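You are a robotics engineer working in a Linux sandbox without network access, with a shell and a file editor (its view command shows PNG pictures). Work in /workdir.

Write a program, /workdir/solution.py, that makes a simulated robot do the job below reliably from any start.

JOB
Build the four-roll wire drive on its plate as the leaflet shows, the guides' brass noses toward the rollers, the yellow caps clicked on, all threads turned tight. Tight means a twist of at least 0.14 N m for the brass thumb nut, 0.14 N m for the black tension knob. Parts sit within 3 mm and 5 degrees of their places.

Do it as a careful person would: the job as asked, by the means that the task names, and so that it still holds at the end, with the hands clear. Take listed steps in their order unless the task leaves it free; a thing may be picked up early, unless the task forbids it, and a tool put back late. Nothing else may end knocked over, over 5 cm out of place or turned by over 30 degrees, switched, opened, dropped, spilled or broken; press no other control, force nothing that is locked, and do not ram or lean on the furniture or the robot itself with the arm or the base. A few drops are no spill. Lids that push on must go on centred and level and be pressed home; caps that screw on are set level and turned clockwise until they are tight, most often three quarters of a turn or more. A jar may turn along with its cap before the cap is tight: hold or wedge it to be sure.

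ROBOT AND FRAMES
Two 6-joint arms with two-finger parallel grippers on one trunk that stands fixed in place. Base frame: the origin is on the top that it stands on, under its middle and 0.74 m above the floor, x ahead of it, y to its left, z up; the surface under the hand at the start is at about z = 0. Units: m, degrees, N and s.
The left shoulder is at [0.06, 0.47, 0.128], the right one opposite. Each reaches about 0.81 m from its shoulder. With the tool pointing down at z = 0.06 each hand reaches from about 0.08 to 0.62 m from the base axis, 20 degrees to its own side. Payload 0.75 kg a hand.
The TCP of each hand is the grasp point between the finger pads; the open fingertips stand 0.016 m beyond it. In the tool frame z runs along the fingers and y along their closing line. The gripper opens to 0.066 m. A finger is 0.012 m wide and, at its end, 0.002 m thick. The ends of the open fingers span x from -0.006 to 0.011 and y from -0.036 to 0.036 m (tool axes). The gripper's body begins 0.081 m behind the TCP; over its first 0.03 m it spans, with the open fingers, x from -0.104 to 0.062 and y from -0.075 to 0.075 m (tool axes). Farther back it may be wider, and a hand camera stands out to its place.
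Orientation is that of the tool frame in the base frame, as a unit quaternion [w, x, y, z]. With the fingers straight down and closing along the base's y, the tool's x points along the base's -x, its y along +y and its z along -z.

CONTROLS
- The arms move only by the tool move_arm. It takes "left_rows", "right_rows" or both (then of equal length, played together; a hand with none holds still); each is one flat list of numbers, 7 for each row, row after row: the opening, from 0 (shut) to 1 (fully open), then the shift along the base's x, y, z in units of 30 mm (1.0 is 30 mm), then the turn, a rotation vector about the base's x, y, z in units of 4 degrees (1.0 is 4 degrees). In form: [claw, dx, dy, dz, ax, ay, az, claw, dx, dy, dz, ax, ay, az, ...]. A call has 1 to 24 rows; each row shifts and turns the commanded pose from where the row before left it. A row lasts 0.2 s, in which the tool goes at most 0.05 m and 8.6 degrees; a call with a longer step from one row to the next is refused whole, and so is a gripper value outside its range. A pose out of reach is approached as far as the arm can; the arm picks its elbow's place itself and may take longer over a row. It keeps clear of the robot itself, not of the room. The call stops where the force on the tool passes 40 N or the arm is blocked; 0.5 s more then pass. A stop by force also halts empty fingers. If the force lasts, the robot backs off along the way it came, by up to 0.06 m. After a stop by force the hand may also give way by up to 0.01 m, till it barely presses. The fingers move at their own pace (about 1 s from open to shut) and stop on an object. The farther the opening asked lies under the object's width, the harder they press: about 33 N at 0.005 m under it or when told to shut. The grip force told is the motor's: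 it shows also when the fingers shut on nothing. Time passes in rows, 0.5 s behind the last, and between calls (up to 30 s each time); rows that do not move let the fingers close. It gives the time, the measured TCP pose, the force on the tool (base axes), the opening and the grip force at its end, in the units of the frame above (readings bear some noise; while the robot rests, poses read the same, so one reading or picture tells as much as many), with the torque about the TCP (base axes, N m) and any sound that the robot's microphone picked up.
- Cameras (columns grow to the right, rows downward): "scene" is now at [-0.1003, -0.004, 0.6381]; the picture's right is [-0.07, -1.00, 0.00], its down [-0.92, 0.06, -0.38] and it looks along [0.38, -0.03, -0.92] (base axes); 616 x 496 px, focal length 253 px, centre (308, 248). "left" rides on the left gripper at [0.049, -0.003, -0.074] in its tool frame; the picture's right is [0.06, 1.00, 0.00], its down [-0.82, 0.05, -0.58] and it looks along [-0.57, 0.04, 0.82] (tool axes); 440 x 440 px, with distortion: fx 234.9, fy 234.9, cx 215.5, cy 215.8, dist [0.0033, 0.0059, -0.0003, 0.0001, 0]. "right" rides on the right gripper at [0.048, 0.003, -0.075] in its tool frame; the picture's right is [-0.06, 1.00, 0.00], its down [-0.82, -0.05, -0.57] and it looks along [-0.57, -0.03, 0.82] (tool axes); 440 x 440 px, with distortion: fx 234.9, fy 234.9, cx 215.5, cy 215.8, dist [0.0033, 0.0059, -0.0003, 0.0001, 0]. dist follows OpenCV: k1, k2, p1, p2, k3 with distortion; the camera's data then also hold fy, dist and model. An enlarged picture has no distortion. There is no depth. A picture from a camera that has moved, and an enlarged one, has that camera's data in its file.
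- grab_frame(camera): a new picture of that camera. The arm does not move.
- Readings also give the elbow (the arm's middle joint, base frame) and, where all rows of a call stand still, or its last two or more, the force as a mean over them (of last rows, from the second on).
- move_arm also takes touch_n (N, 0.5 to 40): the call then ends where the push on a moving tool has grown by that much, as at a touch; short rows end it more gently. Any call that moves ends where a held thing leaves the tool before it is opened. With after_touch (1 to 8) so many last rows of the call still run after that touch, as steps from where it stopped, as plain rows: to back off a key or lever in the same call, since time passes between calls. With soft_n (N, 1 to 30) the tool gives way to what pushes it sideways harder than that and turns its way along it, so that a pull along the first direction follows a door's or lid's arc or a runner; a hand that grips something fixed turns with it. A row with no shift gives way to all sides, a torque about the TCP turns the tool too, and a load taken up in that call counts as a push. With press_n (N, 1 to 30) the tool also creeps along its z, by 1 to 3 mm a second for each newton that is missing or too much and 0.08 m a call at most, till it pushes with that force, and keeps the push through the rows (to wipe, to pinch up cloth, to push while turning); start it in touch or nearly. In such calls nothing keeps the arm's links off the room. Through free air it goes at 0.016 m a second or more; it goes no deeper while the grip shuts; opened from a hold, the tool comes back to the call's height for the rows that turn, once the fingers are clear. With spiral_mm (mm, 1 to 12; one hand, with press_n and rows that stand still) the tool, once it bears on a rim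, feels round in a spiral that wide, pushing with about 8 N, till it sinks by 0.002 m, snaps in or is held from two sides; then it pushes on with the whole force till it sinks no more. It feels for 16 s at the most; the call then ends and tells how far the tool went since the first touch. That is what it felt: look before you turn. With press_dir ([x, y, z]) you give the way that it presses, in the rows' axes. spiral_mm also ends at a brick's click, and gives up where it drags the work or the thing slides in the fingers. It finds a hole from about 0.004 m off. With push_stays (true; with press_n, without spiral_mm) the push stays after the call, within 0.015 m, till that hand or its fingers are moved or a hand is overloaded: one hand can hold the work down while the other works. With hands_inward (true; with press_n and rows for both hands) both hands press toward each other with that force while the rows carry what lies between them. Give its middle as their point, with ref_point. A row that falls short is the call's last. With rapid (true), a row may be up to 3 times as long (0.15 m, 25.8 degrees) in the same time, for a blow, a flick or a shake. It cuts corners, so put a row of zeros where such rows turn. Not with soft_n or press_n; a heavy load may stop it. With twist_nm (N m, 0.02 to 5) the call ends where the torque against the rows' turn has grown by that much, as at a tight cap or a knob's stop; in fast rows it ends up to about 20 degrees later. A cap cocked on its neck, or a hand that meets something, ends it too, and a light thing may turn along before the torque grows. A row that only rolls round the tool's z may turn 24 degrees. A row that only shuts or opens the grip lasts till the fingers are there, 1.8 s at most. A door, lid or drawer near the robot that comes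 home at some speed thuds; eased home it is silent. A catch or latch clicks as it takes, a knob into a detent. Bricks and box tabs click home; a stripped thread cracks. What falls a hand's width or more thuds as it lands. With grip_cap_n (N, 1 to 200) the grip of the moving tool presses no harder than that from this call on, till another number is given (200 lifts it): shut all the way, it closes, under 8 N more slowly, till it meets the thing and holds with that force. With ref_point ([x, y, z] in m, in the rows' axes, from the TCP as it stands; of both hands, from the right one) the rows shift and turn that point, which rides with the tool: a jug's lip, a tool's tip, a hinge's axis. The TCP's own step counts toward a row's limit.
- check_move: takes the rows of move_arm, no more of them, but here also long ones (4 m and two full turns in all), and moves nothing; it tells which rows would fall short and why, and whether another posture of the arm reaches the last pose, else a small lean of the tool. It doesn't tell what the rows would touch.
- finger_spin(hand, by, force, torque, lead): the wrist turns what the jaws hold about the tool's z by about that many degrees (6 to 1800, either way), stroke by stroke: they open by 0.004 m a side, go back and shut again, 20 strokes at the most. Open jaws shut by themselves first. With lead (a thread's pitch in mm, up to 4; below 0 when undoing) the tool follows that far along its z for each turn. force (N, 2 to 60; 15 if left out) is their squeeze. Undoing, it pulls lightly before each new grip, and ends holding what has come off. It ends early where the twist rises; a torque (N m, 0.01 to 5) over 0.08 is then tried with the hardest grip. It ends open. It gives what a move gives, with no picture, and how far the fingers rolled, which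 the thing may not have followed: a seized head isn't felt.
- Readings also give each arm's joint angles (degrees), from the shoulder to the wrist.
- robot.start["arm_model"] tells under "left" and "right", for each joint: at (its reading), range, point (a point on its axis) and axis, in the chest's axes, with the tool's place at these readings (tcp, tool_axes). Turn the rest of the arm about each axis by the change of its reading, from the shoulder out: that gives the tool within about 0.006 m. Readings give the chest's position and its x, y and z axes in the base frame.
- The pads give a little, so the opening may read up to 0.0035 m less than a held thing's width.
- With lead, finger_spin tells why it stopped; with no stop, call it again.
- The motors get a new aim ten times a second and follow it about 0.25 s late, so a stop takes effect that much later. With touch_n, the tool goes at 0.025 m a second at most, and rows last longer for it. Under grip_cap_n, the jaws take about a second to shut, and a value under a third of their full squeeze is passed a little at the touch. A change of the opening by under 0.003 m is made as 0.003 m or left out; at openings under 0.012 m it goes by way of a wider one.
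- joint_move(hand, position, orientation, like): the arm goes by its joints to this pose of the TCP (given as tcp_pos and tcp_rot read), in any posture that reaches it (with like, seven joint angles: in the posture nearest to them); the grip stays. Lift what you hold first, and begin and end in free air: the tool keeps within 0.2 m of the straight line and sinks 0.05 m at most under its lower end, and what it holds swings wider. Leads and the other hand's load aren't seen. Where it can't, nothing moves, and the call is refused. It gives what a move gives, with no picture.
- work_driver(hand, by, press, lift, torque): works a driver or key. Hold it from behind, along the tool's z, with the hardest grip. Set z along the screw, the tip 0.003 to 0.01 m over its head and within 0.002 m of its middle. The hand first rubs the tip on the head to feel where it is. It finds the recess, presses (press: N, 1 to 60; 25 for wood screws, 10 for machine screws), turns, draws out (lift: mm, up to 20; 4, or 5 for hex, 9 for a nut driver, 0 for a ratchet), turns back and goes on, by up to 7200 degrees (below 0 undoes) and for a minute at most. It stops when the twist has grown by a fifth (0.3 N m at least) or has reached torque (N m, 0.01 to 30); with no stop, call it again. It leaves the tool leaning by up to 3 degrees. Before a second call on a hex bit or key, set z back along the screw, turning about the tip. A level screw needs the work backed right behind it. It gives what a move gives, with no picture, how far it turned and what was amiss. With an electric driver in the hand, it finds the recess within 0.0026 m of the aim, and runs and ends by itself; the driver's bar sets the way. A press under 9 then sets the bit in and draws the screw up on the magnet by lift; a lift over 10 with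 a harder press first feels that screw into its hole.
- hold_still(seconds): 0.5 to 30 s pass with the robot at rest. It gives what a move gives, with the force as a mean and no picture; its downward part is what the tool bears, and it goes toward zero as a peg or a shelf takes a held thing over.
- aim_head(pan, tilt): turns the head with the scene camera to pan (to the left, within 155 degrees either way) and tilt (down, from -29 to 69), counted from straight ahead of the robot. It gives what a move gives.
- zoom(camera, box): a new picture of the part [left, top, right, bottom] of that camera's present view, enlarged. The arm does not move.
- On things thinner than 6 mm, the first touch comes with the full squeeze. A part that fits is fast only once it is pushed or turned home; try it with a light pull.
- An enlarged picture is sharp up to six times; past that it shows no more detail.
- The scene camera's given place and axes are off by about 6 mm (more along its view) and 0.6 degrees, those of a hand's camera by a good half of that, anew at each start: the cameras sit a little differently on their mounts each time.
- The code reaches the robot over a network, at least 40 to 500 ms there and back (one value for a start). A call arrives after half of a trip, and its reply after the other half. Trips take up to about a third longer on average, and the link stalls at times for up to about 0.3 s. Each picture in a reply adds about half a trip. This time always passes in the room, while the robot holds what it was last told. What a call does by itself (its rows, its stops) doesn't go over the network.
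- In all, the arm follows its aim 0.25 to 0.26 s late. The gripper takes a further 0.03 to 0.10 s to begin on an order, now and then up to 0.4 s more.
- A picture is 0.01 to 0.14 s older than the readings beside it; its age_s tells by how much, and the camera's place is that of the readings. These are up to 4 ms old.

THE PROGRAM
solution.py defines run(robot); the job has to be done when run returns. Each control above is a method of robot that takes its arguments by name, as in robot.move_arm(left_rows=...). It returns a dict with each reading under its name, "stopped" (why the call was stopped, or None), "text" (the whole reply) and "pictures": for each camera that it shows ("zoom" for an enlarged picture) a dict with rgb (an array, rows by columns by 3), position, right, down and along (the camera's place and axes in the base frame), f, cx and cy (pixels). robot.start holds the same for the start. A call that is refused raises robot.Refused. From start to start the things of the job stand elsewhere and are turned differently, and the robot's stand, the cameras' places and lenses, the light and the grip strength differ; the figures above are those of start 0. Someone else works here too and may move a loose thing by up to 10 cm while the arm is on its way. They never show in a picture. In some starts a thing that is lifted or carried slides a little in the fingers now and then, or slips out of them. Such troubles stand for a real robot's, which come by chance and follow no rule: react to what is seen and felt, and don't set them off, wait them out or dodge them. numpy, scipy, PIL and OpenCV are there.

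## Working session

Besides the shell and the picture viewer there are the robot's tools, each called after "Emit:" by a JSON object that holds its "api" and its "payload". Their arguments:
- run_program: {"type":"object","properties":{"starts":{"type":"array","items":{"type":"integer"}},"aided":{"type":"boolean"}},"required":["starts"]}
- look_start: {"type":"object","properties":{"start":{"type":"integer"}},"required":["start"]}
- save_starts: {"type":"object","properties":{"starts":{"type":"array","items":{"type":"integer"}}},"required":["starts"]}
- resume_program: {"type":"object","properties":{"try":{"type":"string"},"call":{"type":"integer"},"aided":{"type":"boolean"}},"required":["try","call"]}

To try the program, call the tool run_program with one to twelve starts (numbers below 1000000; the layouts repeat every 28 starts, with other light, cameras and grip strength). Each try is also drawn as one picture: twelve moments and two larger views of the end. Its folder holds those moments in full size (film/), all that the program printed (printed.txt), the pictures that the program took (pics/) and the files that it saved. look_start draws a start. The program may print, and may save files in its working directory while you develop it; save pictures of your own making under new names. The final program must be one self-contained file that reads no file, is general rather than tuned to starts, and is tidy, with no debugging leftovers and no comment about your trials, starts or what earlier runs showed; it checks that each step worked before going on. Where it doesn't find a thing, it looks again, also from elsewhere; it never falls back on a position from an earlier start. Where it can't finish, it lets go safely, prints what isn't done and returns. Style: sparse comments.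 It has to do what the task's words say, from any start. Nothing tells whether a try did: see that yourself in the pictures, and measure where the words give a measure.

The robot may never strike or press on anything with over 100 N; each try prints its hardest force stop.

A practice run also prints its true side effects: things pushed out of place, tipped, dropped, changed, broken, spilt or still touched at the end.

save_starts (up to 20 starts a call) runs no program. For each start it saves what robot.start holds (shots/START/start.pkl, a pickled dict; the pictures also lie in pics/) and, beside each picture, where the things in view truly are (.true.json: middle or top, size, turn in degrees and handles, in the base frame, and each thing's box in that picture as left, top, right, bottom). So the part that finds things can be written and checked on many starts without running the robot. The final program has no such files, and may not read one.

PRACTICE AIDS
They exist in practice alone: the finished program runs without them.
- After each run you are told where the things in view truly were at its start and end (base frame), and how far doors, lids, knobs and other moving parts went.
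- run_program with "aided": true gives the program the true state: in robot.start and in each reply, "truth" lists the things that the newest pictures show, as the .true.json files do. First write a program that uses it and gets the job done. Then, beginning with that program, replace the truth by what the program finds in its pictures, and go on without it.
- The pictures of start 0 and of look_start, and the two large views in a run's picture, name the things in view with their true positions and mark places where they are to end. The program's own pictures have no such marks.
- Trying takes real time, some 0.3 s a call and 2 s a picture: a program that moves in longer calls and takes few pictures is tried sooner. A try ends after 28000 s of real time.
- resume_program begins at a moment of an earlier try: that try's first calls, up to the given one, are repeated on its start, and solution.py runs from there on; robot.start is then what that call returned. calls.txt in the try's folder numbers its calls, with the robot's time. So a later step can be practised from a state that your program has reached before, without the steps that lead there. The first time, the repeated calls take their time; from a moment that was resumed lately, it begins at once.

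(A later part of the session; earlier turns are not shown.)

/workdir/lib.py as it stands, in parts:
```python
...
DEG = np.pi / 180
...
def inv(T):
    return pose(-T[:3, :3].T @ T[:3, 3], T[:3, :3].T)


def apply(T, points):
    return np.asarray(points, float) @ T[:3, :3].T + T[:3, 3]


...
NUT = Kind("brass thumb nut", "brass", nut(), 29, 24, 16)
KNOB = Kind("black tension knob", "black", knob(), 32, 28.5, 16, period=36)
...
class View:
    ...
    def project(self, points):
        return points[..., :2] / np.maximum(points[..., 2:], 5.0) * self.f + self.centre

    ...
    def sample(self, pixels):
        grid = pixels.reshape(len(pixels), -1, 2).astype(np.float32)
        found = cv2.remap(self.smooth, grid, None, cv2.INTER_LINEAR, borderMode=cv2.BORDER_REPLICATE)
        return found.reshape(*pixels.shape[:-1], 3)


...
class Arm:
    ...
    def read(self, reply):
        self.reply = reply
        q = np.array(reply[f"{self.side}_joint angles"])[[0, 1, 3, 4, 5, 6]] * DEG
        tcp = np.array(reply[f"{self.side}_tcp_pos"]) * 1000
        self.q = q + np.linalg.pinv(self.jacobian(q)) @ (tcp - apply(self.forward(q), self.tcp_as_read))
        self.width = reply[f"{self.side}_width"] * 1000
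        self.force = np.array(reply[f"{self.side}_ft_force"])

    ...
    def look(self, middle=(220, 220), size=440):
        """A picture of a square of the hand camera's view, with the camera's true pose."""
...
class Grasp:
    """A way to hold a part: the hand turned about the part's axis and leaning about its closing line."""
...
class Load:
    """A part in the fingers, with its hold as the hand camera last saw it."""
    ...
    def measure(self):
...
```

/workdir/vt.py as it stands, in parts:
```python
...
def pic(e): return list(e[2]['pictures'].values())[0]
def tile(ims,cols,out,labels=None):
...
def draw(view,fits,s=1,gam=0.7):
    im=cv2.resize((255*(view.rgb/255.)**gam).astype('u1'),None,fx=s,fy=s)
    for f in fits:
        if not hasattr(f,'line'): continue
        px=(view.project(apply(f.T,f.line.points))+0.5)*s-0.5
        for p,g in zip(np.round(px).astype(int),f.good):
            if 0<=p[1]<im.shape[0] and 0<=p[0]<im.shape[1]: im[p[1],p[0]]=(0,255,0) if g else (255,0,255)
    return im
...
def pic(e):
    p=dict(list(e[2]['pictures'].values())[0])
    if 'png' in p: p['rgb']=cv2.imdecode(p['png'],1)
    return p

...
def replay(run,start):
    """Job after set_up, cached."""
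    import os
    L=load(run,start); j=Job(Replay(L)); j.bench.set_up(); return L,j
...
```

```bash
cd /workdir && for s in 3 4; do echo == $s; grep -E "TEXT|PUSH|WIGGLE|STROKE|TROUBLE|Traceback|Error|Refused|begin|rested|fine" runs/015_start$s/dev.txt | sed 's/  */ /g' | awk '/fine/{printf "%s:%s/%s ", $5, $0~/Mz/?gensub(/.*Mz ([-0-9.]+).*/,"\\1",1):"", $(NF-1); next} /STROKE/{print gensub(/lag \[[^]]*\]/,"",1); next} {print}' | cut -c1-330 | head -64; done
```

```text
== 3
[45 77] PUSH black hub gear (front left) off (tool xy) [0.51 0.03] 0.51 depth 4.71 [ 0.14 0.28 19.29 0.7 -0.05 -0.31] [-0.2 0. -0.9]
[81 126] PUSH red feed roller (front left) off (tool xy) [-1.01 0.79] 1.29 depth 5.63 [-0.13 -0.76 18.37 -1.3 1.61 0.01] [-1.4 -5.7 -2.8]
[107 161] PUSH brass thumb nut (front left) off (tool xy) [-0.45 -0.05] 0.45 depth 3.03 [ 0.58 0.61 29.97 2.4 -1.79 0.28] [2.7 4.9 4.7]
[109 0] begin q5 -1.1 lag [ 0.08 -1.45 0.58 0.14 -0.76 0.05] Mz 0.0 [ 0.66 1.16 29.79 3.45 -2.02] [2.7 4.9 4.7] 22.8 33.4
[110 166] STROKE 0 q5 159.4  Mz 0.06 [ -1.37 -4.51 29.53 -1.59 -10.11] [-0.2 -1.8 1.1] 22.4 32.7
[116 178] STROKE 1 q5 159.5  Mz 0.07 [ -1.12 -4.19 26.76 -1.69 -10.29] [2.5 3.9 0.7] 22.4 32.9
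[122 191] STROKE 2 q5 159.3  Mz 0.09 [ -1.49 -5.23 23.16 -2.05 -10.83] [-1.5 -4.4 -0.2] 22.8 33.4
[128 204] STROKE 3 q5 159.3  Mz 0.07 [ -1.29 -3.94 25.38 -1.54 -10.27] [-3.5 -9. -1.3] 22.8 33.4
[134 217] STROKE 4 q5 159.5  Mz 0.07 [ -1.42 -4.46 26.33 -1.63 -10.34] [-3. -7.5 -1.2] 22.8 33.2
[140 230] STROKE 5 q5 159.6  Mz 0.08 [-1.61 -3.26 25.76 -1.51 -9.92] [1.2 4.4 0.5] 22.4 32.8
[146 244] STROKE 6 q5 159.7  Mz 0.12 [-1.48 -2.87 26.44 -1.53 -9.96] [ 2. 1.7 -0.3] 22.4 33.4
[151 252] TEXT move_arm ['stopped in row 8 (right hand): the torque grew by the amount asked; the commanded pose is now the measured one']
[151 252] STROKE 7 q5 -88.3  Mz -0.23 [-1.43 -0.1 26.55 3.83 3.54] [-0.3 0.5 0.2] 22.8 32.9
[152 253] rested q5 -88.7 lag [ 0.11 -1.08 -0.78 -0.02 0.12 0.47] Mz -0.14 [-1.55 -0.11 26.47 3.98 3.49] [ 3.3 9.6 -0.4] 22.8 32.9
1.7:0.06/0.0 4.8:0.06/0.0 7.7:0.07/0.0 10.7:0.06/0.0 13.9:0.05/0.0 16.7:0.07/0.0 19.8:0.08/0.0 22.7:0.08/0.0 25.9:0.03/0.0 28.6:0.01/0.0 31.6:0.07/0.0 34.6:0.07/0.0 37.6:0.09/0.0 40.6:0.02/0.0 43.6:0.06/0.0 [173 269] TEXT move_arm ['right hand out of reach, approached as far as the arm can: row 1 (row 1: the arm is stretched; sh
[173 269] TROUBLE the right arm was stopped: out of reach
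[177 273] TEXT move_arm ['right hand out of reach, approached as far as the arm can: row 1 (row 1: the arm is stretched; short by 0.009 m and 0.0 degrees)']
[209 309] PUSH brass thumb nut (front left) off (tool xy) [-2.64 1.5 ] 3.04 depth -18.23 [ 0.52 6.11 51.23 1.33 -3.69 0.52] [-3.9 -7.6 16. ]
[210 313] WIGGLE 2 -19.0 [ 0.33 7.3 52. 1.42 -3.59 0.47] [-1.1 -3.2 -1. ]
[211 316] WIGGLE 4 -17.99 [ 0.11 8.18 50.99 1.46 -3.58 0.36] [-0.4 -1.1 1. ]
[231 336] PUSH brass thumb nut (front left) off (tool xy) [-4.98 -0.45] 5.0 depth -17.81 [ 2.28 5.47 50.81 -0.45 -1.76 0.42] [-3. -6. 25.4]
[232 339] WIGGLE 2 -17.44 [ 2.41 6.37 50.44 -0.27 -1.82 0.44] [ 0.1 -0.5 3.6]
[233 343] WIGGLE 4 -18.2 [ 3.24 6.5 51.2 -0.08 -1.99 0.41] [-1.4 -3.4 1.1]
[252 361] PUSH brass thumb nut (front left) off (tool xy) [-4.56 -1.26] 4.73 depth -22.65 [ 2.64 3.68 55.65 0.23 -2.2 0.32] [-0.6 -2.9 24.4]
[253 364] WIGGLE 2 -21.97 [ 2.12 1.78 54.97 -0.21 -1.93 0.33] [-1.6 -3.4 -0.4]
[254 368] WIGGLE 4 -29.95 [ 3.13 3.22 62.95 0.82 -2.33 0.16] [-0.2 0.2 4.8]
[256 0] begin q5 -1.48 lag [ 0.09 -1.88 2.8 -0.01 -1.47 0.04] Mz 0.01 [ 3.16 3.99 62.46 3.77 -2.64] [-0.2 0.2 4.8] 22.4 32.9
[257 374] STROKE 0 q5 159.5  Mz 0.02 [ 0.98 -0.07 54.68 -0.24 -9.79] [-2.5 -4.3 -1.7] 22.4 32.8
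[263 388] STROKE 1 q5 159.6  Mz 0.08 [-0.1 0.42 51.87 -0.35 -9.97] [-0.1 -1.2 0.1] 22.8 32.8
[269 403] STROKE 2 q5 159.3  Mz 0.06 [ 0.37 0.96 49.89 -0.43 -10.04] [0.5 4. 1.2] 22.4 32.9
[275 417] STROKE 3 q5 159.5  Mz 0.02 [ 1.22 0.62 45.46 -0.56 -10.79] [ 1.4 3. -1.7] 21.3 33.1
[281 431] STROKE 4 q5 159.8  Mz 0.0 [-0.03 0.7 50.65 -0.47 -9.95] [-0.6 -2.6 -1.7] 22.4 33.3
[287 446] STROKE 5 q5 159.8  Mz 0.06 [-0.05 0.48 52.1 -0.21 -9.75] [1.2 4.6 4.5] 22.4 32.8
[293 459] STROKE 6 q5 159.8  Mz 0.07 [ -0.1 0.72 43.99 -0.82 -10.78] [ 0.8 2.3 -0.7] 22.0 32.7
[299 473] STROKE 7 q5 160.3  Mz 0.01 [-0.94 1.35 56.08 -0.02 -9.37] [0.4 1.2 3.6] 22.0 32.8
[305 487] STROKE 8 q5 159.9  Mz 0.04 [ 0.1 1.18 46.33 -0.4 -10.31] [1.8 6.3 0.1] 21.3 33.2
[311 501] STROKE 9 q5 160.0  Mz 0.05 [ 0.06 1.42 47.09 -0.37 -10. ] [2.7 8.9 1.9] 22.0 32.2
[317 516] STROKE 10 q5 160.0  Mz 0.03 [-0.17 0.84 55.03 -0.2 -9.67] [-2.5 -2.8 -1.3] 22.4 33.0
[323 530] STROKE 11 q5 160.1  Mz 0.08 [-0.67 1.73 51.95 -0.32 -9.6 ] [1.4 4.4 3.4] 22.4 32.9
[329 544] STROKE 12 q5 160.3  Mz 0.08 [ 0.18 1.7 44.93 -0.65 -10.47] [ 2.6 4.6 -0.9] 21.3 33.3
[335 558] STROKE 13 q5 160.3  Mz 0.08 [-0.21 2.54 52.85 -0.09 -9.42] [0.7 2.6 2.8] 22.4 33.1
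[340 564] rested q5 -158.5 lag [ 0.03 0.8 -3.93 -0.01 2.15 -0.34] Mz 0.06 [-0.24 2.59 48.24 1.6 8.01] [2.1 3. 5.4] 22.4 33.2
3.5:0.11/22.4 6.3:0.05/22.4 9.5:0.08/22.4 12.6:0.11/22.4 15.4:0.07/22.4 18.4:0.1/22.4 21.4:0.08/22.4 24.4:0.07/22.4 27.4:0.11/22.4 30.2:0.06/22.4 33.3:0.06/22.4 36.4:0.05/22.4 39.2:0.08/22.4 42.4:0.13/22.4 45.4:0.06/22.4 [361 581] rested q5 46.1 lag [ 0.03 -1.23 -0.23 0.1 -0.78 -0.59] Mz 0.06 [ 1.67 1.58 53.09 2.01 -4.96] [-0.3 
[379 610] PUSH black tension knob (left) off (tool xy) [0.41 0.16] 0.44 depth 4.09 [ 0.15 0.53 33.41 0.38 0.28 0.04] [ 1.3 -2.3 -0.1]
[381 0] begin q5 3.35 lag [-0.06 -0.99 -0.22 0.07 0.08 0.06] Mz 0.0 [ 0.4 0.72 33.39 0.19 0.09] [ 1.3 -2.3 -0.1] 27.4 32.8
[382 616] STROKE 0 q5 159.3  Mz 0.02 [ 1.57 2.61 34.47 -1.23 1.84] [ 2.4 -2.6 -1.2] 27.4 33.5
[388 628] STROKE 1 q5 159.3  Mz 0.07 [-1.14 4.28 33.41 -1.49 2.77] [-0.2 0. 0.8] 27.4 33.4
[394 642] STROKE 2 q5 159.3  Mz 0.1 [-1.2 4.24 32.58 -1.54 2.89] [0. 0.6 1.3] 27.4 32.8
[400 655] STROKE 3 q5 159.5  Mz 0.1 [-2.14 4.42 32.46 -2.05 2.99] [-0.2 -0.1 -0.3] 27.4 32.9
[406 669] STROKE 4 q5 159.7  Mz 0.05 [-1.7 3.93 31.76 -1.71 2.91] [ 2.1 -1.6 0.5] 27.4 33.1
[412 682] STROKE 5 q5 159.6  Mz 0.1 [-2.11 4.13 31.51 -1.72 3.18] [ 1.3 -0.6 -0.8] 27.7 33.1
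[418 695] STROKE 6 q5 159.7  Mz 0.11 [-2.81 4.03 31.27 -1.84 3.36] [ 1.4 -1.8 0.5] 27.4 32.9
[424 709] TEXT move_arm ['stopped in row 9 (left hand): the torque grew by the amount asked; the commanded pose is now the measured one']
[424 709] STROKE 7 q5 92.3  Mz -0.29 [-1.58 -0.57 30.81 -0.93 1.34] [0.1 0.2 1.5] 27.7 32.4
[425 710] rested q5 92.1 lag [-0.09 -1.22 -0.26 -0.03 -0.03 -0.15] Mz -0.15 [-1.58 -0.58 30.81 -0.92 1.33] [ 0.7 -1.1 -9.7] 27.7 33.1
0.7:-0.02/0.0 3.8:0.07/0.0 6.7:-0.01/0.0 10.0:0.05/0.0 13.0:0.04/0.0 15.8:0.06/0.0 18.8:0.04/0.0 22.0:0.07/0.0 24.7:0.07/0.0 27.9:0.06/0.0 31.2:0.03/0.0 33.7:0.04/0.0 36.8:0.05/0.0 40.1:0.1/0.0 43.3:0.06/0.0 [446 725] rested q5 42.1 lag [-0.03 -1.18 0.22 0.91 -0.85 -0.96] Mz -0.07 [ 3.78 -2.27 45.29 0.91 -1.07] [ 0. 0.9 -2.1] 0.
[471 759] PUSH black tension knob (right) off (tool xy) [ 0.17 -0.21] 0.27 depth 4.4 [ 0.73 -0.26 33.1 -1.49 0.22 -4.16] [-0.2 -1.4 -0.6]
[473 0] begin q5 5.13 lag [ 0.04 -0.95 -0.27 0.19 -0.12 -0.95] Mz -0.03 [ 0.38 -0.77 33.28 -1.51 0.4 ] [-0.2 -1.4 -0.6] 27.4 32.9
[474 762] STROKE 0 q5 160.2  Mz 0.05 [-0.05 -1.41 32.42 -0.8 -2.6 ] [3.8 3.8 0.6] 27.4 32.7
[479 771] STROKE 1 q5 159.9  Mz 0.07 [-0.72 -2.03 31.92 -1.15 -2.7 ] [3.3 3.3 1.1] 27.4 33.5
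[484 780] STROKE 2 q5 160.5  Mz 0.07 [-0.86 -2.14 31.53 -1.14 -2.94] [1.9 1.6 0.7] 27.4 33.0
[489 790] STROKE 3 q5 159.8  Mz 0.05 [-0.93 -1.9 30.72 -1.46 -2.83] [3.9 1.5 0.2] 27.4 32.9
[494 799] STROKE 4 q5 160.2  Mz 0.06 [-1.35 -1.45 30.44 -1.51 -2.67] [ 2.1 1. -0.1] 27.0 33.3
[499 808] STROKE 5 q5 159.9  Mz 0.08 [-0.88 -0.38 30.53 -1.37 -2.68] [1.8 0.3 0.2] 27.4 33.5
== 4
[45 86] PUSH black hub gear (front left) off (tool xy) [0.58 0.18] 0.61 depth 5.04 [-0.15 -0.05 18.96 0.24 1.13 0.26] [-0.8 3.1 -2.5]
[75 134] PUSH red feed roller (front left) off (tool xy) [-0.64 -0. ] 0.64 depth 7.58 [-0.09 -0.52 16.42 -0.59 -0.31 0.5 ] [-1. -2.5 -2.1]
[99 169] PUSH brass thumb nut (front left) off (tool xy) [0.62 0.09] 0.62 depth 2.74 [ 0.43 0.67 30.26 2.93 -2.14 0.28] [1. 2. 3.4]
[101 0] begin q5 -0.47 lag [-0.07 -1.07 -0.13 -0.03 0.14 0.08] Mz 0.01 [ 0.95 1.02 30.23 3.43 -2.49] [1. 2. 3.4] 22.6 32.5
[102 175] STROKE 0 q5 159.1  Mz 0.04 [-0.15 -4.01 30.08 -4.2 -7.96] [ 0.9 1.9 -3.1] 22.6 31.7
[108 191] STROKE 1 q5 159.4  Mz 0.07 [-0.77 -8.29 28.58 -5.17 -9.27] [-0.1 -0.2 1. ] 22.6 31.8
[114 205] STROKE 2 q5 159.3  Mz 0.05 [-1.19 -7.53 27.97 -5.12 -9.15] [-0.7 -1.9 0.3] 22.6 31.2
[120 220] STROKE 3 q5 159.6  Mz 0.08 [-1.37 -7.44 27.92 -5.23 -9.06] [1.6 1.3 0.3] 22.6 32.0
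[126 234] STROKE 4 q5 159.6  Mz 0.07 [-2.01 -9. 26.88 -5.51 -9.66] [-1.6 -1.7 -0.7] 22.6 32.0
[132 248] STROKE 5 q5 159.4  Mz 0.11 [-1.9 -8.15 26.01 -5.46 -9.58] [2.6 5.2 2.4] 22.6 32.2
[138 263] STROKE 6 q5 159.3  Mz 0.08 [-2.15 -8.06 25.42 -5.58 -9.52] [3.1 5.8 3.2] 22.6 31.7
[143 273] TEXT move_arm ['stopped in row 10 (right hand): the torque grew by the amount asked; the commanded pose is now the measured one']
[143 273] STROKE 7 q5 -57.2  Mz -0.18 [-2.19 5.4 24.36 5.39 -0.03] [0.8 0.6 0.9] 22.6 31.5
[144 274] rested q5 -57.2 lag [-0.08 -1.27 -0.44 0.01 0.03 0.1 ] Mz -0.17 [-2.09 5.3 24.36 5.38 -0.03] [ 1.1 4.7 -5.6] 22.6 32.0
2.3:0.23/22.6 5.7:0.03/22.6 8.8:0.04/22.6 11.6:0.07/22.6 14.2:0.13/22.6 17.5:0.24/22.6 20.3:0.24/22.6 23.3:0.18/22.6 26.8:0.14/22.6 29.8:0.07/22.6 32.6:0.06/22.6 35.5:0.13/22.6 38.7:0.14/22.6 41.6:0.13/22.4 44.9:-0.07/22.1 [165 294] TEXT move_arm ['stopped in row 1 (right hand): the held thing left the tool; the commanded pose i
[165 294] TROUBLE the right arm was stopped: stopped in row 1 (right hand): the held thing left the tool; the commanded pose is now the measured one
[202 343] PUSH brass thumb nut (front left) off (tool xy) [-2.25 1.7 ] 2.82 depth -17.77 [ 1.47 6.66 50.77 -0.36 -2.68 0.92] [-2.2 -1.6 16.8]
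[203 347] WIGGLE 2 -17.67 [ 2.18 8.02 50.67 -0.09 -2.72 0.88] [1.9 6. 6.4]
[204 351] WIGGLE 4 -16.99 [ 2.97 9.95 49.99 0.11 -2.9 0.92] [-0.5 -0.8 0.9]
[223 371] PUSH brass thumb nut (front left) off (tool xy) [-4.08 1.76] 4.48 depth -18.91 [ 2.42 9.27 51.91 -9.94 -1.11 0.5 ] [-1.8 -2.7 16.4]
[224 375] WIGGLE 2 -18.59 [ 3.2 10.96 51.59 -9.58 -1.28 0.51] [-2.4 -4.4 0. ]
[225 379] WIGGLE 4 -18.61 [ 3.3 11.19 51.61 -9.7 -1.31 0.48] [-4.3 -9. -2.3]
[245 403] PUSH brass thumb nut (front left) off (tool xy) [-2.55 0.42] 2.58 depth -17.72 [ 2.44 5.08 50.72 -9.05 4.61 -0.83] [-4.4 -7.2 16.3]
[246 407] WIGGLE 2 -17.92 [ 3.33 6.07 50.92 -8.86 4.41 -0.83] [0.8 2.4 4. ]
[247 411] WIGGLE 4 -17.42 [ 3.87 6.37 50.42 -8.85 4.53 -0.91] [-0.4 -0.4 -0.5]
[249 0] begin q5 0.83 lag [-0.04 -1.31 0.08 -0.08 -0.19 -0.08] Mz 0.03 [ 5.44 8.17 50.4 -10.13 5.44] [-0.4 -0.4 -0.5] 22.6 31.8
[250 418] STROKE 0 q5 159.4  Mz 0.08 [14.33 6.93 51.44 10.37 20.11] [ 0.7 -2. 1.5] 22.6 32.1
[256 431] STROKE 1 q5 159.3  Mz 0.04 [ 8.66 10.36 51.09 9.89 20.51] [1.6 2. 1.4] 0.0 25.2
[262 444] STROKE 2 q5 159.3  Mz 0.02 [ 7.38 8.89 50.19 9.51 19.86] [-1.3 -4. -0.8] 0.0 25.4
[268 458] STROKE 3 q5 159.2  Mz 0.01 [ 6.52 9.03 50.05 9.33 19.84] [-1.6 -3.4 -0.5] 0.0 24.6
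[274 471] STROKE 4 q5 159.2  Mz 0.05 [ 6.64 8.64 50.8 9.35 19.64] [-2.4 -3.9 -0.6] 0.0 24.6
[280 486] STROKE 5 q5 159.3  Mz 0.06 [ 6.97 10.09 48.55 9.64 20.05] [2.7 4.5 1.4] 0.0 25.1
[286 500] STROKE 6 q5 159.0  Mz 0.09 [ 6.59 9.45 50. 9.44 19.84] [ 0.2 -0.4 0.2] 0.0 25.1
[292 514] STROKE 7 q5 158.8  Mz 0.05 [ 6.5 10.41 49.82 9.44 20.13] [2.1 4. 1.9] 0.0 25.2
[298 528] STROKE 8 q5 158.8  Mz 0.05 [ 5.75 8.64 49.6 8.98 19.69] [-0.3 -1.1 0. ] 0.0 24.8
[304 542] STROKE 9 q5 158.7  Mz 0.08 [ 6.15 9.44 50.17 9.24 19.87] [-1. 0.5 -0.5] 0.0 25.3
[310 556] STROKE 10 q5 158.6  Mz 0.02 [ 6.56 9.93 49.19 9.36 20.04] [1.5 4.7 1. ] 0.0 24.9
[316 569] STROKE 11 q5 158.7  Mz 0.02 [ 5.95 9.2 50.71 9.27 19.72] [-0.1 -0.3 1. ] 0.0 24.8
[322 583] STROKE 12 q5 158.5  Mz 0.06 [ 6.08 9.47 50.22 9.21 19.88] [ 0.8 -0.2 0.6] 0.0 25.8
[328 596] STROKE 13 q5 158.6  Mz 0.0 [ 6.22 8.35 50.82 9.24 19.45] [-1.4 -3.4 -1.2] 0.0 25.0
[333 604] rested q5 -161.5 lag [-0.12 -1. -0.44 -0.17 0.07 0.75] Mz -0.04 [ 6.09 10.64 48.02 -14.41 -17.87] [1.7 3.4 0.9] 0.0 25.3
1.6:0.05/0.0 4.8:0.05/0.0 7.8:0.05/0.0 10.6:0.04/0.0 13.7:0.08/0.0 16.6:0.06/0.0 19.7:0.09/0.0 22.7:0.07/0.0 25.8:0.07/0.0 28.6:0.05/0.0 31.5:0.08/0.0 34.5:0.05/0.0 37.9:0.04/0.0 40.8:0.04/0.0 43.8:0.06/0.0 [354 624] rested q5 43.8 lag [-0.01 -0.97 -0.39 0.29 -0.27 0.18] Mz -0.07 [ 5.69 5.21 48.37 -7.15 10.02] [-3.4 -5. -1.5] 0.
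[375 660] PUSH black tension knob (left) off (tool xy) [ 0.11 -0.37] 0.39 depth 5.1 [ 1.12 0.41 32.4 0.38 -0.28 0.03] [-1.5 1.7 -0.9]
[377 0] begin q5 3.15 lag [ 0.17 -1.11 -0.45 -0.02 0.17 0.06] Mz 0.0 [ 0.72 0.63 32.45 0.16 0.24] [-1.5 1.7 -0.9] 27.3 31.9
[378 667] STROKE 0 q5 159.4  Mz 0.09 [-0.24 -0.1 31.77 1.06 -0.56] [1.5 0.1 3.9] 27.3 31.6
[384 682] STROKE 1 q5 159.3  Mz 0.07 [-0.07 -0.07 30.47 0.98 -0.66] [ 0.9 -1.2 0.8] 27.3 32.1
[390 696] STROKE 2 q5 159.6  Mz 0.09 [-0.43 0.34 30.07 0.97 -0.36] [-0.1 0.1 0.9] 27.3 31.9
[396 711] STROKE 3 q5 159.3  Mz 0.1 [ 0. 0.02 29.83 0.93 -0.54] [-0.6 -0.2 0.1] 27.6 31.9
[402 725] STROKE 4 q5 159.1  Mz 0.08 [ 0.89 -0.37 29.25 0.98 -0.7 ] [ 1.8 -1.9 0.3] 27.6 32.3
[408 740] STROKE 5 q5 159.1  Mz 0.05 [ 1.53 -0.57 28.57 1.05 -0.8 ] [ 1.9 -2.6 -0.3] 27.3 32.2
[414 755] STROKE 6 q5 158.9  Mz 0.08 [ 0.25 0.12 28.86 0.99 -0.35] [-0.3 1.2 -0.3] 27.3 31.7
[419 766] TEXT move_arm ['stopped in row 9 (left hand): the torque grew by the amount asked; the commanded pose is now the measured one']
[419 766] STROKE 7 q5 -80.9  Mz -0.26 [-1.83 -0.09 29.21 -0.04 0.88] [-0.3 -0.8 2.3] 27.3 31.3
[420 766] rested q5 -81.2 lag [-0.07 -1.12 -0.58 0.17 0.04 -0.27] Mz -0.17 [-1.78 -0.05 29.28 -0.05 0.75] [-0.6 -1. -6.9] 27.3 32.5
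2.6:0.05/0.0 5.7:0.06/0.0 8.4:0.07/0.0 11.7:0.08/0.0 14.5:0.05/0.0 17.6:0.04/0.0 20.8:0.06/0.0 23.5:0.03/0.0 26.9:0.02/0.0 29.6:0.06/0.0 32.8:0.07/0.0 35.6:0.08/0.0 38.6:0.08/0.0 41.6:0.07/0.0 44.4:0.06/0.0 [441 786] rested q5 44.5 lag [ 0.31 -2.12 3.91 -1.04 -4.17 0.04] Mz -0.1 [ 3.49 -0.72 59.69 -0.9 2.94] [-5.1 5.3 -0.8] 0.0 
[464 826] PUSH black tension knob (right) off (tool xy) [0.32 0.19] 0.38 depth 5.51 [ 1.12 -0.61 31.99 -0.5 -0.54 1.11] [1.1 1.5 0.4]
[466 0] begin q5 -1.06 lag [-0.05 -0.91 -0.55 0.19 0.41 0.4 ] Mz -0.09 [ 0.78 -0.52 32.36 -0.31 0.23] [1.1 1.5 0.4] 27.6 32.8
[467 830] STROKE 0 q5 158.3  Mz 0.1 [ 2.44 0.03 32.32 4.15 3.59] [ 1. 0.7 -3. ] 27.6 32.1
[472 839] STROKE 1 q5 158.3  Mz 0.06 [ 1.18 -2.71 31.51 3.41 3. ] [-1.5 -1.3 -0.8] 27.3 32.5
[477 849] STROKE 2 q5 158.2  Mz 0.13 [ 1.05 -2.41 30.9 3.45 2.92] [ 0.9 -1.6 -0.4] 27.3 32.2
[482 859] STROKE 3 q5 158.4  Mz 0.09 [ 0.21 -3.17 29.99 2.94 2.81] [-0.8 -1.3 -0.1] 27.3 32.0
[487 868] STROKE 4 q5 158.3  Mz 0.1 [ 0.12 -3.27 29.54 3.01 2.72] [-1.8 -2.4 -0.1] 27.6 32.4
[492 878] STROKE 5 q5 158.2  Mz 0.04 [-0.05 -3.83 29.61 2.79 2.59] [-1.5 -1.3 -0.3] 27.3 32.1
[497 888] STROKE 6 q5 158.5  Mz 0.1 [ 0.18 -3.29 29.65 2.97 2.68] [-1.1 -0.8 -0.4] 27.3 32.1
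```

```bash
cd /workdir && grep -B3 "left the tool" runs/01[0-5]_*/dev.txt | grep -v TROUBLE | sed 's/  */ /g' | cut -c1-200; echo; grep -h -E "heard" runs/015*/dev.txt | cut -c1-150 | head; echo; for s in 2 3 4 10; do grep -E "\] plan|\] hold" runs/015_start$s/dev.txt | sed 's/  */ /g' | awk '/plan/{k=$4" "$5" "$6} /hold/{ if (k ~ /nut|knob/) print k, $0}' | cut -c1-130 | awk '{c[$2]++; if (c[$2]<=3) print}'; done
```

```text
runs/012_start4/dev.txt-[142 214] follow left 7 q [79. 36. 78. -4. 66. 6.] way [-1. 1. 1. 1. -1. 0.] lag [ 0.2 0.54 0.02 -0.13 0.33 0.05] dq [ 0.12 0.16 -0.3 -0.02 0.03 0.11] err [-0.68 -1.43 0.07]
runs/012_start4/dev.txt-[143 0] at part 1.0 163 [-1.97 -0.17 0.17 0.03 0.17 75.47] [168.15 -12.55 0.71]
runs/012_start4/dev.txt-[144 215] gripped 35.9 31.9
runs/012_start4/dev.txt:[145 217] TEXT move_arm ['stopped in row 6 (left hand): the held thing left the tool; the commanded pose is now the measured one']
--
runs/012_start4/dev.txt- ~~~~~~~~~^^^^^^^^^^^^^^^^^^^^^^^^^^^^^^^^^^^^^^^^^^^^^^^^^^^^^^
runs/012_start4/dev.txt- File "solution.py", line 515, in send
runs/012_start4/dev.txt- raise Trouble(f"the {self.side} arm was stopped: {self.reply['stopped']}")
runs/012_start4/dev.txt:<run_path>.Trouble: the left arm was stopped: stopped in row 6 (left hand): the held thing left the tool; the commanded pose is now the measured one
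--
runs/013_start3/dev.txt-[63 100] follow left 4 q [ 41. 7. 113. 1. 61. -3.] way [ 1. -1. -1. 0. 1. -1.] lag [-0.13 1.58 0.84 0.04 -0.14 0.24] dq [ 0.05 0.03 0.09 0.01 0.07 -0.07] err [-0.85 0.28 -0.59]
runs/013_start3/dev.txt-[64 0] hold 1 0.86 403 [ 1.53 -0.05 -0.93 -0.12 -0.51 1.47] width 21.3
runs/013_start3/dev.txt-[64 0] travel left 800 [15. 15. 15. 15. 15. 15. 15. 15. 15. 15.]
runs/013_start3/dev.txt:[65 103] TEXT move_arm ['stopped in row 4 (left hand): the held thing left the tool; the commanded pose is now the measured one']
--
runs/013_start3/dev.txt- ~~~~~~~~~^^^^^^^^^^^^^^^^^^^^^^^^^^^^^^^^^^^^^^^^^^^^^^^^^^^^^^
runs/013_start3/dev.txt- File "solution.py", line 530, in send
runs/013_start3/dev.txt- raise Trouble(f"the {self.side} arm was stopped: {self.reply['stopped']}")
runs/013_start3/dev.txt:<run_path>.Trouble: the left arm was stopped: stopped in row 4 (left hand): the held thing left the tool; the commanded pose is now the measured one
--
runs/015_start4/dev.txt-[161 290] fine q5 38.7 lag [-0.5 -1.3 1.55 1.47 -3.27 0.3 ] Mz 0.14 [ 2.08 -1.88 34.7 1.02 -5.82] [ -6.9 -12.9 -0.1] 22.6 32.1
runs/015_start4/dev.txt-[162 291] fine q5 41.6 lag [-0.51 -1.29 1.55 1.47 -3.27 0.4 ] Mz 0.13 [ 2.02 -1.99 34.81 0.94 -5.97] [-4.4 -8.5 0.5] 22.4 32.4
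runs/015_start4/dev.txt-[163 292] fine q5 44.9 lag [-0.57 -1.42 1.81 1.39 -3.74 0.1 ] Mz -0.07 [ 0.84 -2.6 34.99 0.51 -6.04] [-4.9 -8.2 0.3] 22.1 32.1
runs/015_start4/dev.txt:[165 294] TEXT move_arm ['stopped in row 1 (right hand): the held thing left the tool; the commanded pose is now the measured one']


brass thumb nut [78 0] hold 1 0.67 161 [ 0.99 -0.07 -2.03 -0.32 -0.12 0.17] width 22.7
brass thumb nut [80 0] hold 2 0.62 144 [ 0.91 -0.09 -2.01 -0.44 -4.37 -0.11] width 22.7
brass thumb nut [97 0] hold 1 0.63 146 [ 1.23 -0.06 -1.85 -0.4 -4.68 -0.36] width 22.6
black tension knob [365 0] hold 1 0.65 155 [ 0.34 0.05 0.9 -0.08 -0.1 19.22] width 27.4
black tension knob [367 0] hold 7 0.52 123 [ 0.42 0.05 0.71 -0.05 -0.04 19.3 ] width 27.4
black tension knob [376 0] hold 1 0.55 128 [ 1.66 0.09 -0.39 0.16 -1.25 19.04] width 27.4
brass thumb nut [97 0] hold 1 0.7 163 [ 0.62 0.15 -1.7 0.19 -0.39 -0.34] width 22.4
brass thumb nut [99 0] hold 7 0.62 141 [ 0.8 0.26 -2.1 -0.41 -4.13 0.97] width 22.4
brass thumb nut [108 0] hold 1 0.66 151 [ 0.85 0.4 -2.1 -0.24 -5.41 -0.24] width 22.8
black tension knob [373 0] hold 1 0.77 185 [ 0.77 -0.18 0.48 -0.28 -0.76 19.81] width 27.0
black tension knob [375 0] hold 7 0.51 125 [ 0.82 -0.2 0.3 0.06 -0.8 -15.58] width 27.0
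black tension knob [380 0] hold 1 0.58 138 [ 0.78 -0.25 0.39 -0.07 -1.02 19.46] width 27.4
brass thumb nut [89 0] hold 1 0.72 177 [ 0.96 0.03 -0.89 -0.3 -0.75 -0.24] width 22.6
brass thumb nut [91 0] hold 7 0.61 150 [ 0.96 0.02 -1.03 -0.52 -4.8 0.04] width 22.6
brass thumb nut [100 0] hold 1 0.6 143 [ 1.33 0.02 -1.16 -0.53 -5.55 -0.13] width 22.6
black tension knob [367 0] hold 1 0.81 207 [-0.88 -0.18 1.09 0.07 0.51 -5.73] width 27.3
black tension knob [369 0] hold 7 0.65 166 [-0.77 -0.17 0.84 0.15 0.57 -5.62] width 27.3
black tension knob [376 0] hold 1 0.69 175 [-0.82 -0.22 1. -0.32 0.68 -5.89] width 27.3
brass thumb nut [93 0] hold 1 0.74 167 [ 0.91 -0.01 -2.07 -0.07 -0.03 -0.66] width 22.6
brass thumb nut [95 0] hold 7 0.63 144 [ 0.75 -0.04 -1.98 -0.41 -4.03 0.08] width 22.6
brass thumb nut [100 0] hold 1 0.57 130 [ 1.17 -0.06 -1.71 -0.53 -4.4 -0.16] width 22.6
black tension knob [364 0] hold 1 0.63 167 [-0.91 -0.2 0.83 0.64 0.69 16.21] width 27.4
black tension knob [366 0] hold 7 0.53 141 [-0.77 -0.18 0.45 0.75 0.8 16.11] width 27.4
black tension knob [371 0] hold 7 0.45 117 [ 0.44 -0.17 -0.99 0.84 -0.76 15.08] width 27.4
```

```bash
cd /workdir && cat > t22.py <<'E'
from vt import *
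L,j=replay(15,3); b=j.bench; arm=b.arms[1]
ims=[]
_F=lib.Fit; last=[]
class F(_F):
    def __init__(s,view,*a,**k):
        _F.__init__(s,view,*a,**k); last.append((view,s))
lib.Fit=F
lib.log=print
for kind,arm,idx in ((NUT,b.arms[1],(97,99,108)),(KNOB,b.arms[0],(373,375,380))):
    load=Load(arm,Grasp(kind,0,0))
    for i in idx:
        k=i-1
        while arm.side+'_width' not in L[k][2]: k-=1
        arm.read(L[k][2]); arm.robot.i=i-1; last.clear(); load.measure()
        v,f=max(last,key=lambda t:t[1].support); ims.append(draw(v,[f],1))
for i in (113,143,385,421): ims.append(pic(L[i])['rgb'])
tile(ims,4,'a'); print(ims[0].shape)
E
python t22.py
```

```text
hold 1 0.7025862068965517 163 [ 0.62  0.15 -1.7   0.19 -0.39 -0.34] width 22.4
hold 7 0.618421052631579 141 [ 0.8   0.26 -2.1  -0.41 -4.13  0.97] width 22.4
hold 1 0.6565217391304348 151 [ 0.85  0.4  -2.1  -0.24 -5.41 -0.24] width 22.8
hold 1 0.7613168724279835 185 [ 0.76 -0.19  0.5  -0.21 -0.81  7.9 ] width 27.0
hold 7 0.5063829787234042 119 [ 0.86 -0.18  0.19 -0.2  -0.76  8.15] width 27.0
hold 1 0.47844827586206895 111 [ 2.17 -0.24 -1.05  0.07 -2.85  6.72] width 27.400000000000002
(440, 440, 3)
```

View /workdir/v/a.png

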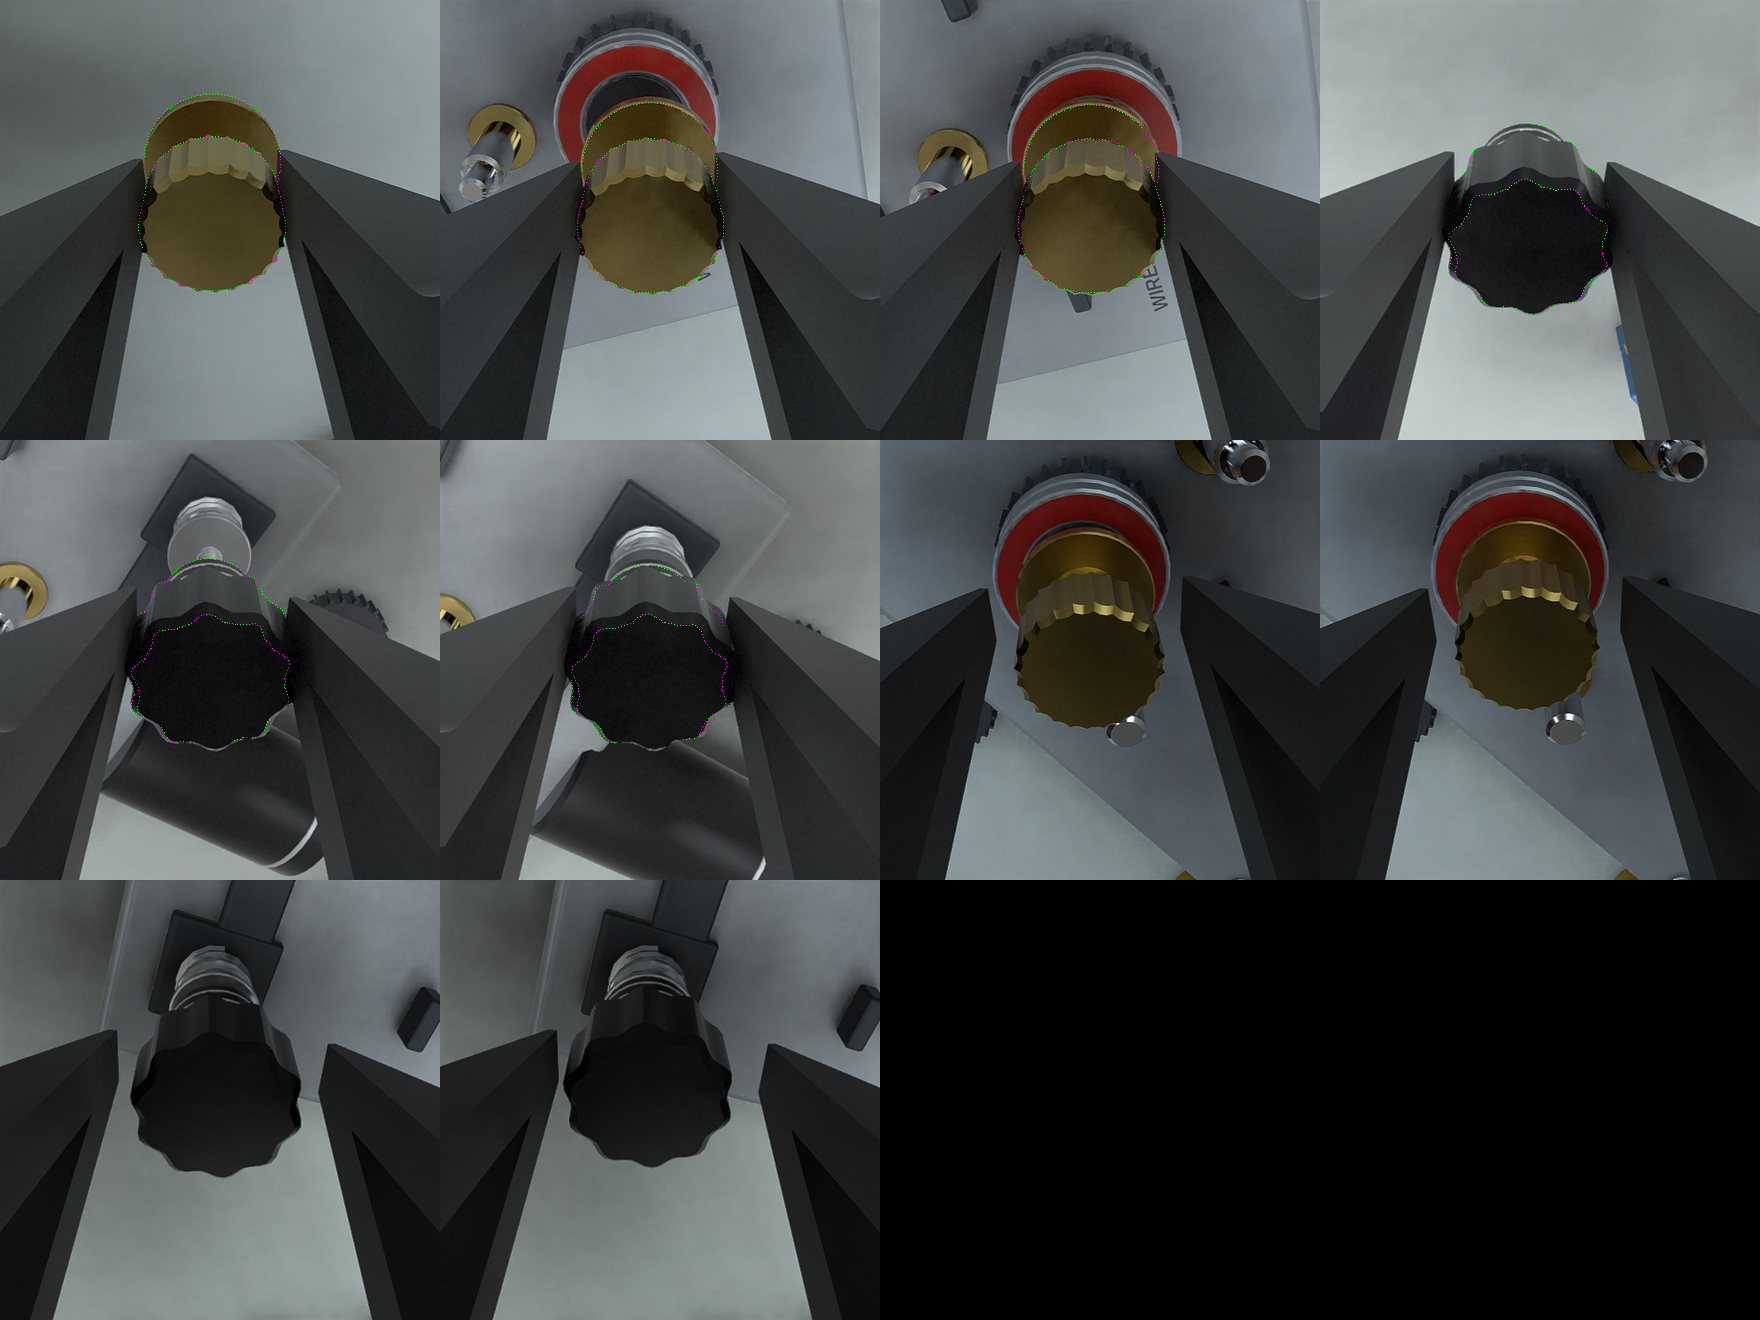

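```bash
cd /workdir && cat > t23.py <<'E'
from vt import *
for s,idx in ((2,(78,80,97)),(3,(97,99,108)),(4,(89,91,100)),(10,(93,95,100))):
    L,j=replay(15,s); b=j.bench; arm=b.arms[1]
    load=Load(arm,Grasp(NUT,0,0))
    def setv(i):
        k=i-1
        while arm.side+'_width' not in L[k][2]: k-=1
        arm.read(L[k][2]); arm.robot.i=i-1
    setv(idx[0]); load.measure()
    for i in idx[:2]:
        setv(i); v=arm.look()
        T=inv(arm.mount)@load.foot
        out=[]
        for a in (0,25,-25,50,-50):
            zs=np.arange(-1,5.1,0.25)
            P=np.array([[(13.2*np.cos((a+d)*DEG),13.2*np.sin((a+d)*DEG),z) for z in zs] for d in range(-8,9,2)])*[-1,1,1]
            prof=v.sample(v.project(apply(T,P))).mean(0)
            g=np.linalg.norm(prof[2:]-prof[:-2],axis=1)
            pk=[(zs[k+1],int(g[k])) for k in range(1,len(g)-1) if g[k]>=g[k-1] and g[k]>=g[k+1] and g[k]>2.5]
            out.append(' '.join(f'{z}:{m}' for z,m in pk))
        print(s,i,' | '.join(out))
E
python t23.py
```

```text
2 78 -0.5:8 3.0:15 | 3.25:14 | 1.5:5 3.25:19 | 3.0:7 | 0.5:3 3.0:7
2 80 1.5:9 3.0:19 | 1.25:4 2.75:13 | 1.25:15 3.0:19 | 2.75:4 | 0.25:10 3.0:11
3 97 1.75:4 3.25:31 | 3.25:22 | 1.5:7 3.0:27 | 1.0:16 | 0.75:4 3.0:9
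3 99 0.5:2 1.75:17 3.0:27 | 1.25:24 3.0:39 | 1.5:16 3.0:22 | 2.5:7 | 0.25:7 3.0:13
4 89 1.75:14 | 1.5:13 3.25:35 | 1.25:3 3.0:16 | 2.75:11 | 3.0:9
4 91 -0.5:5 1.5:3 3.0:24 | 3.0:15 | 1.25:11 3.0:22 | 0.75:2 3.0:7 | -0.25:6 0.25:6 2.75:8
10 93 3.0:11 | 3.25:15 | 1.0:3 3.0:17 | 3.0:10 | 2.75:6
10 95 1.0:7 3.0:18 | 1.0:3 3.0:11 | 0.75:8 2.75:13 | 1.0:2 | -0.25:4 2.5:6
```

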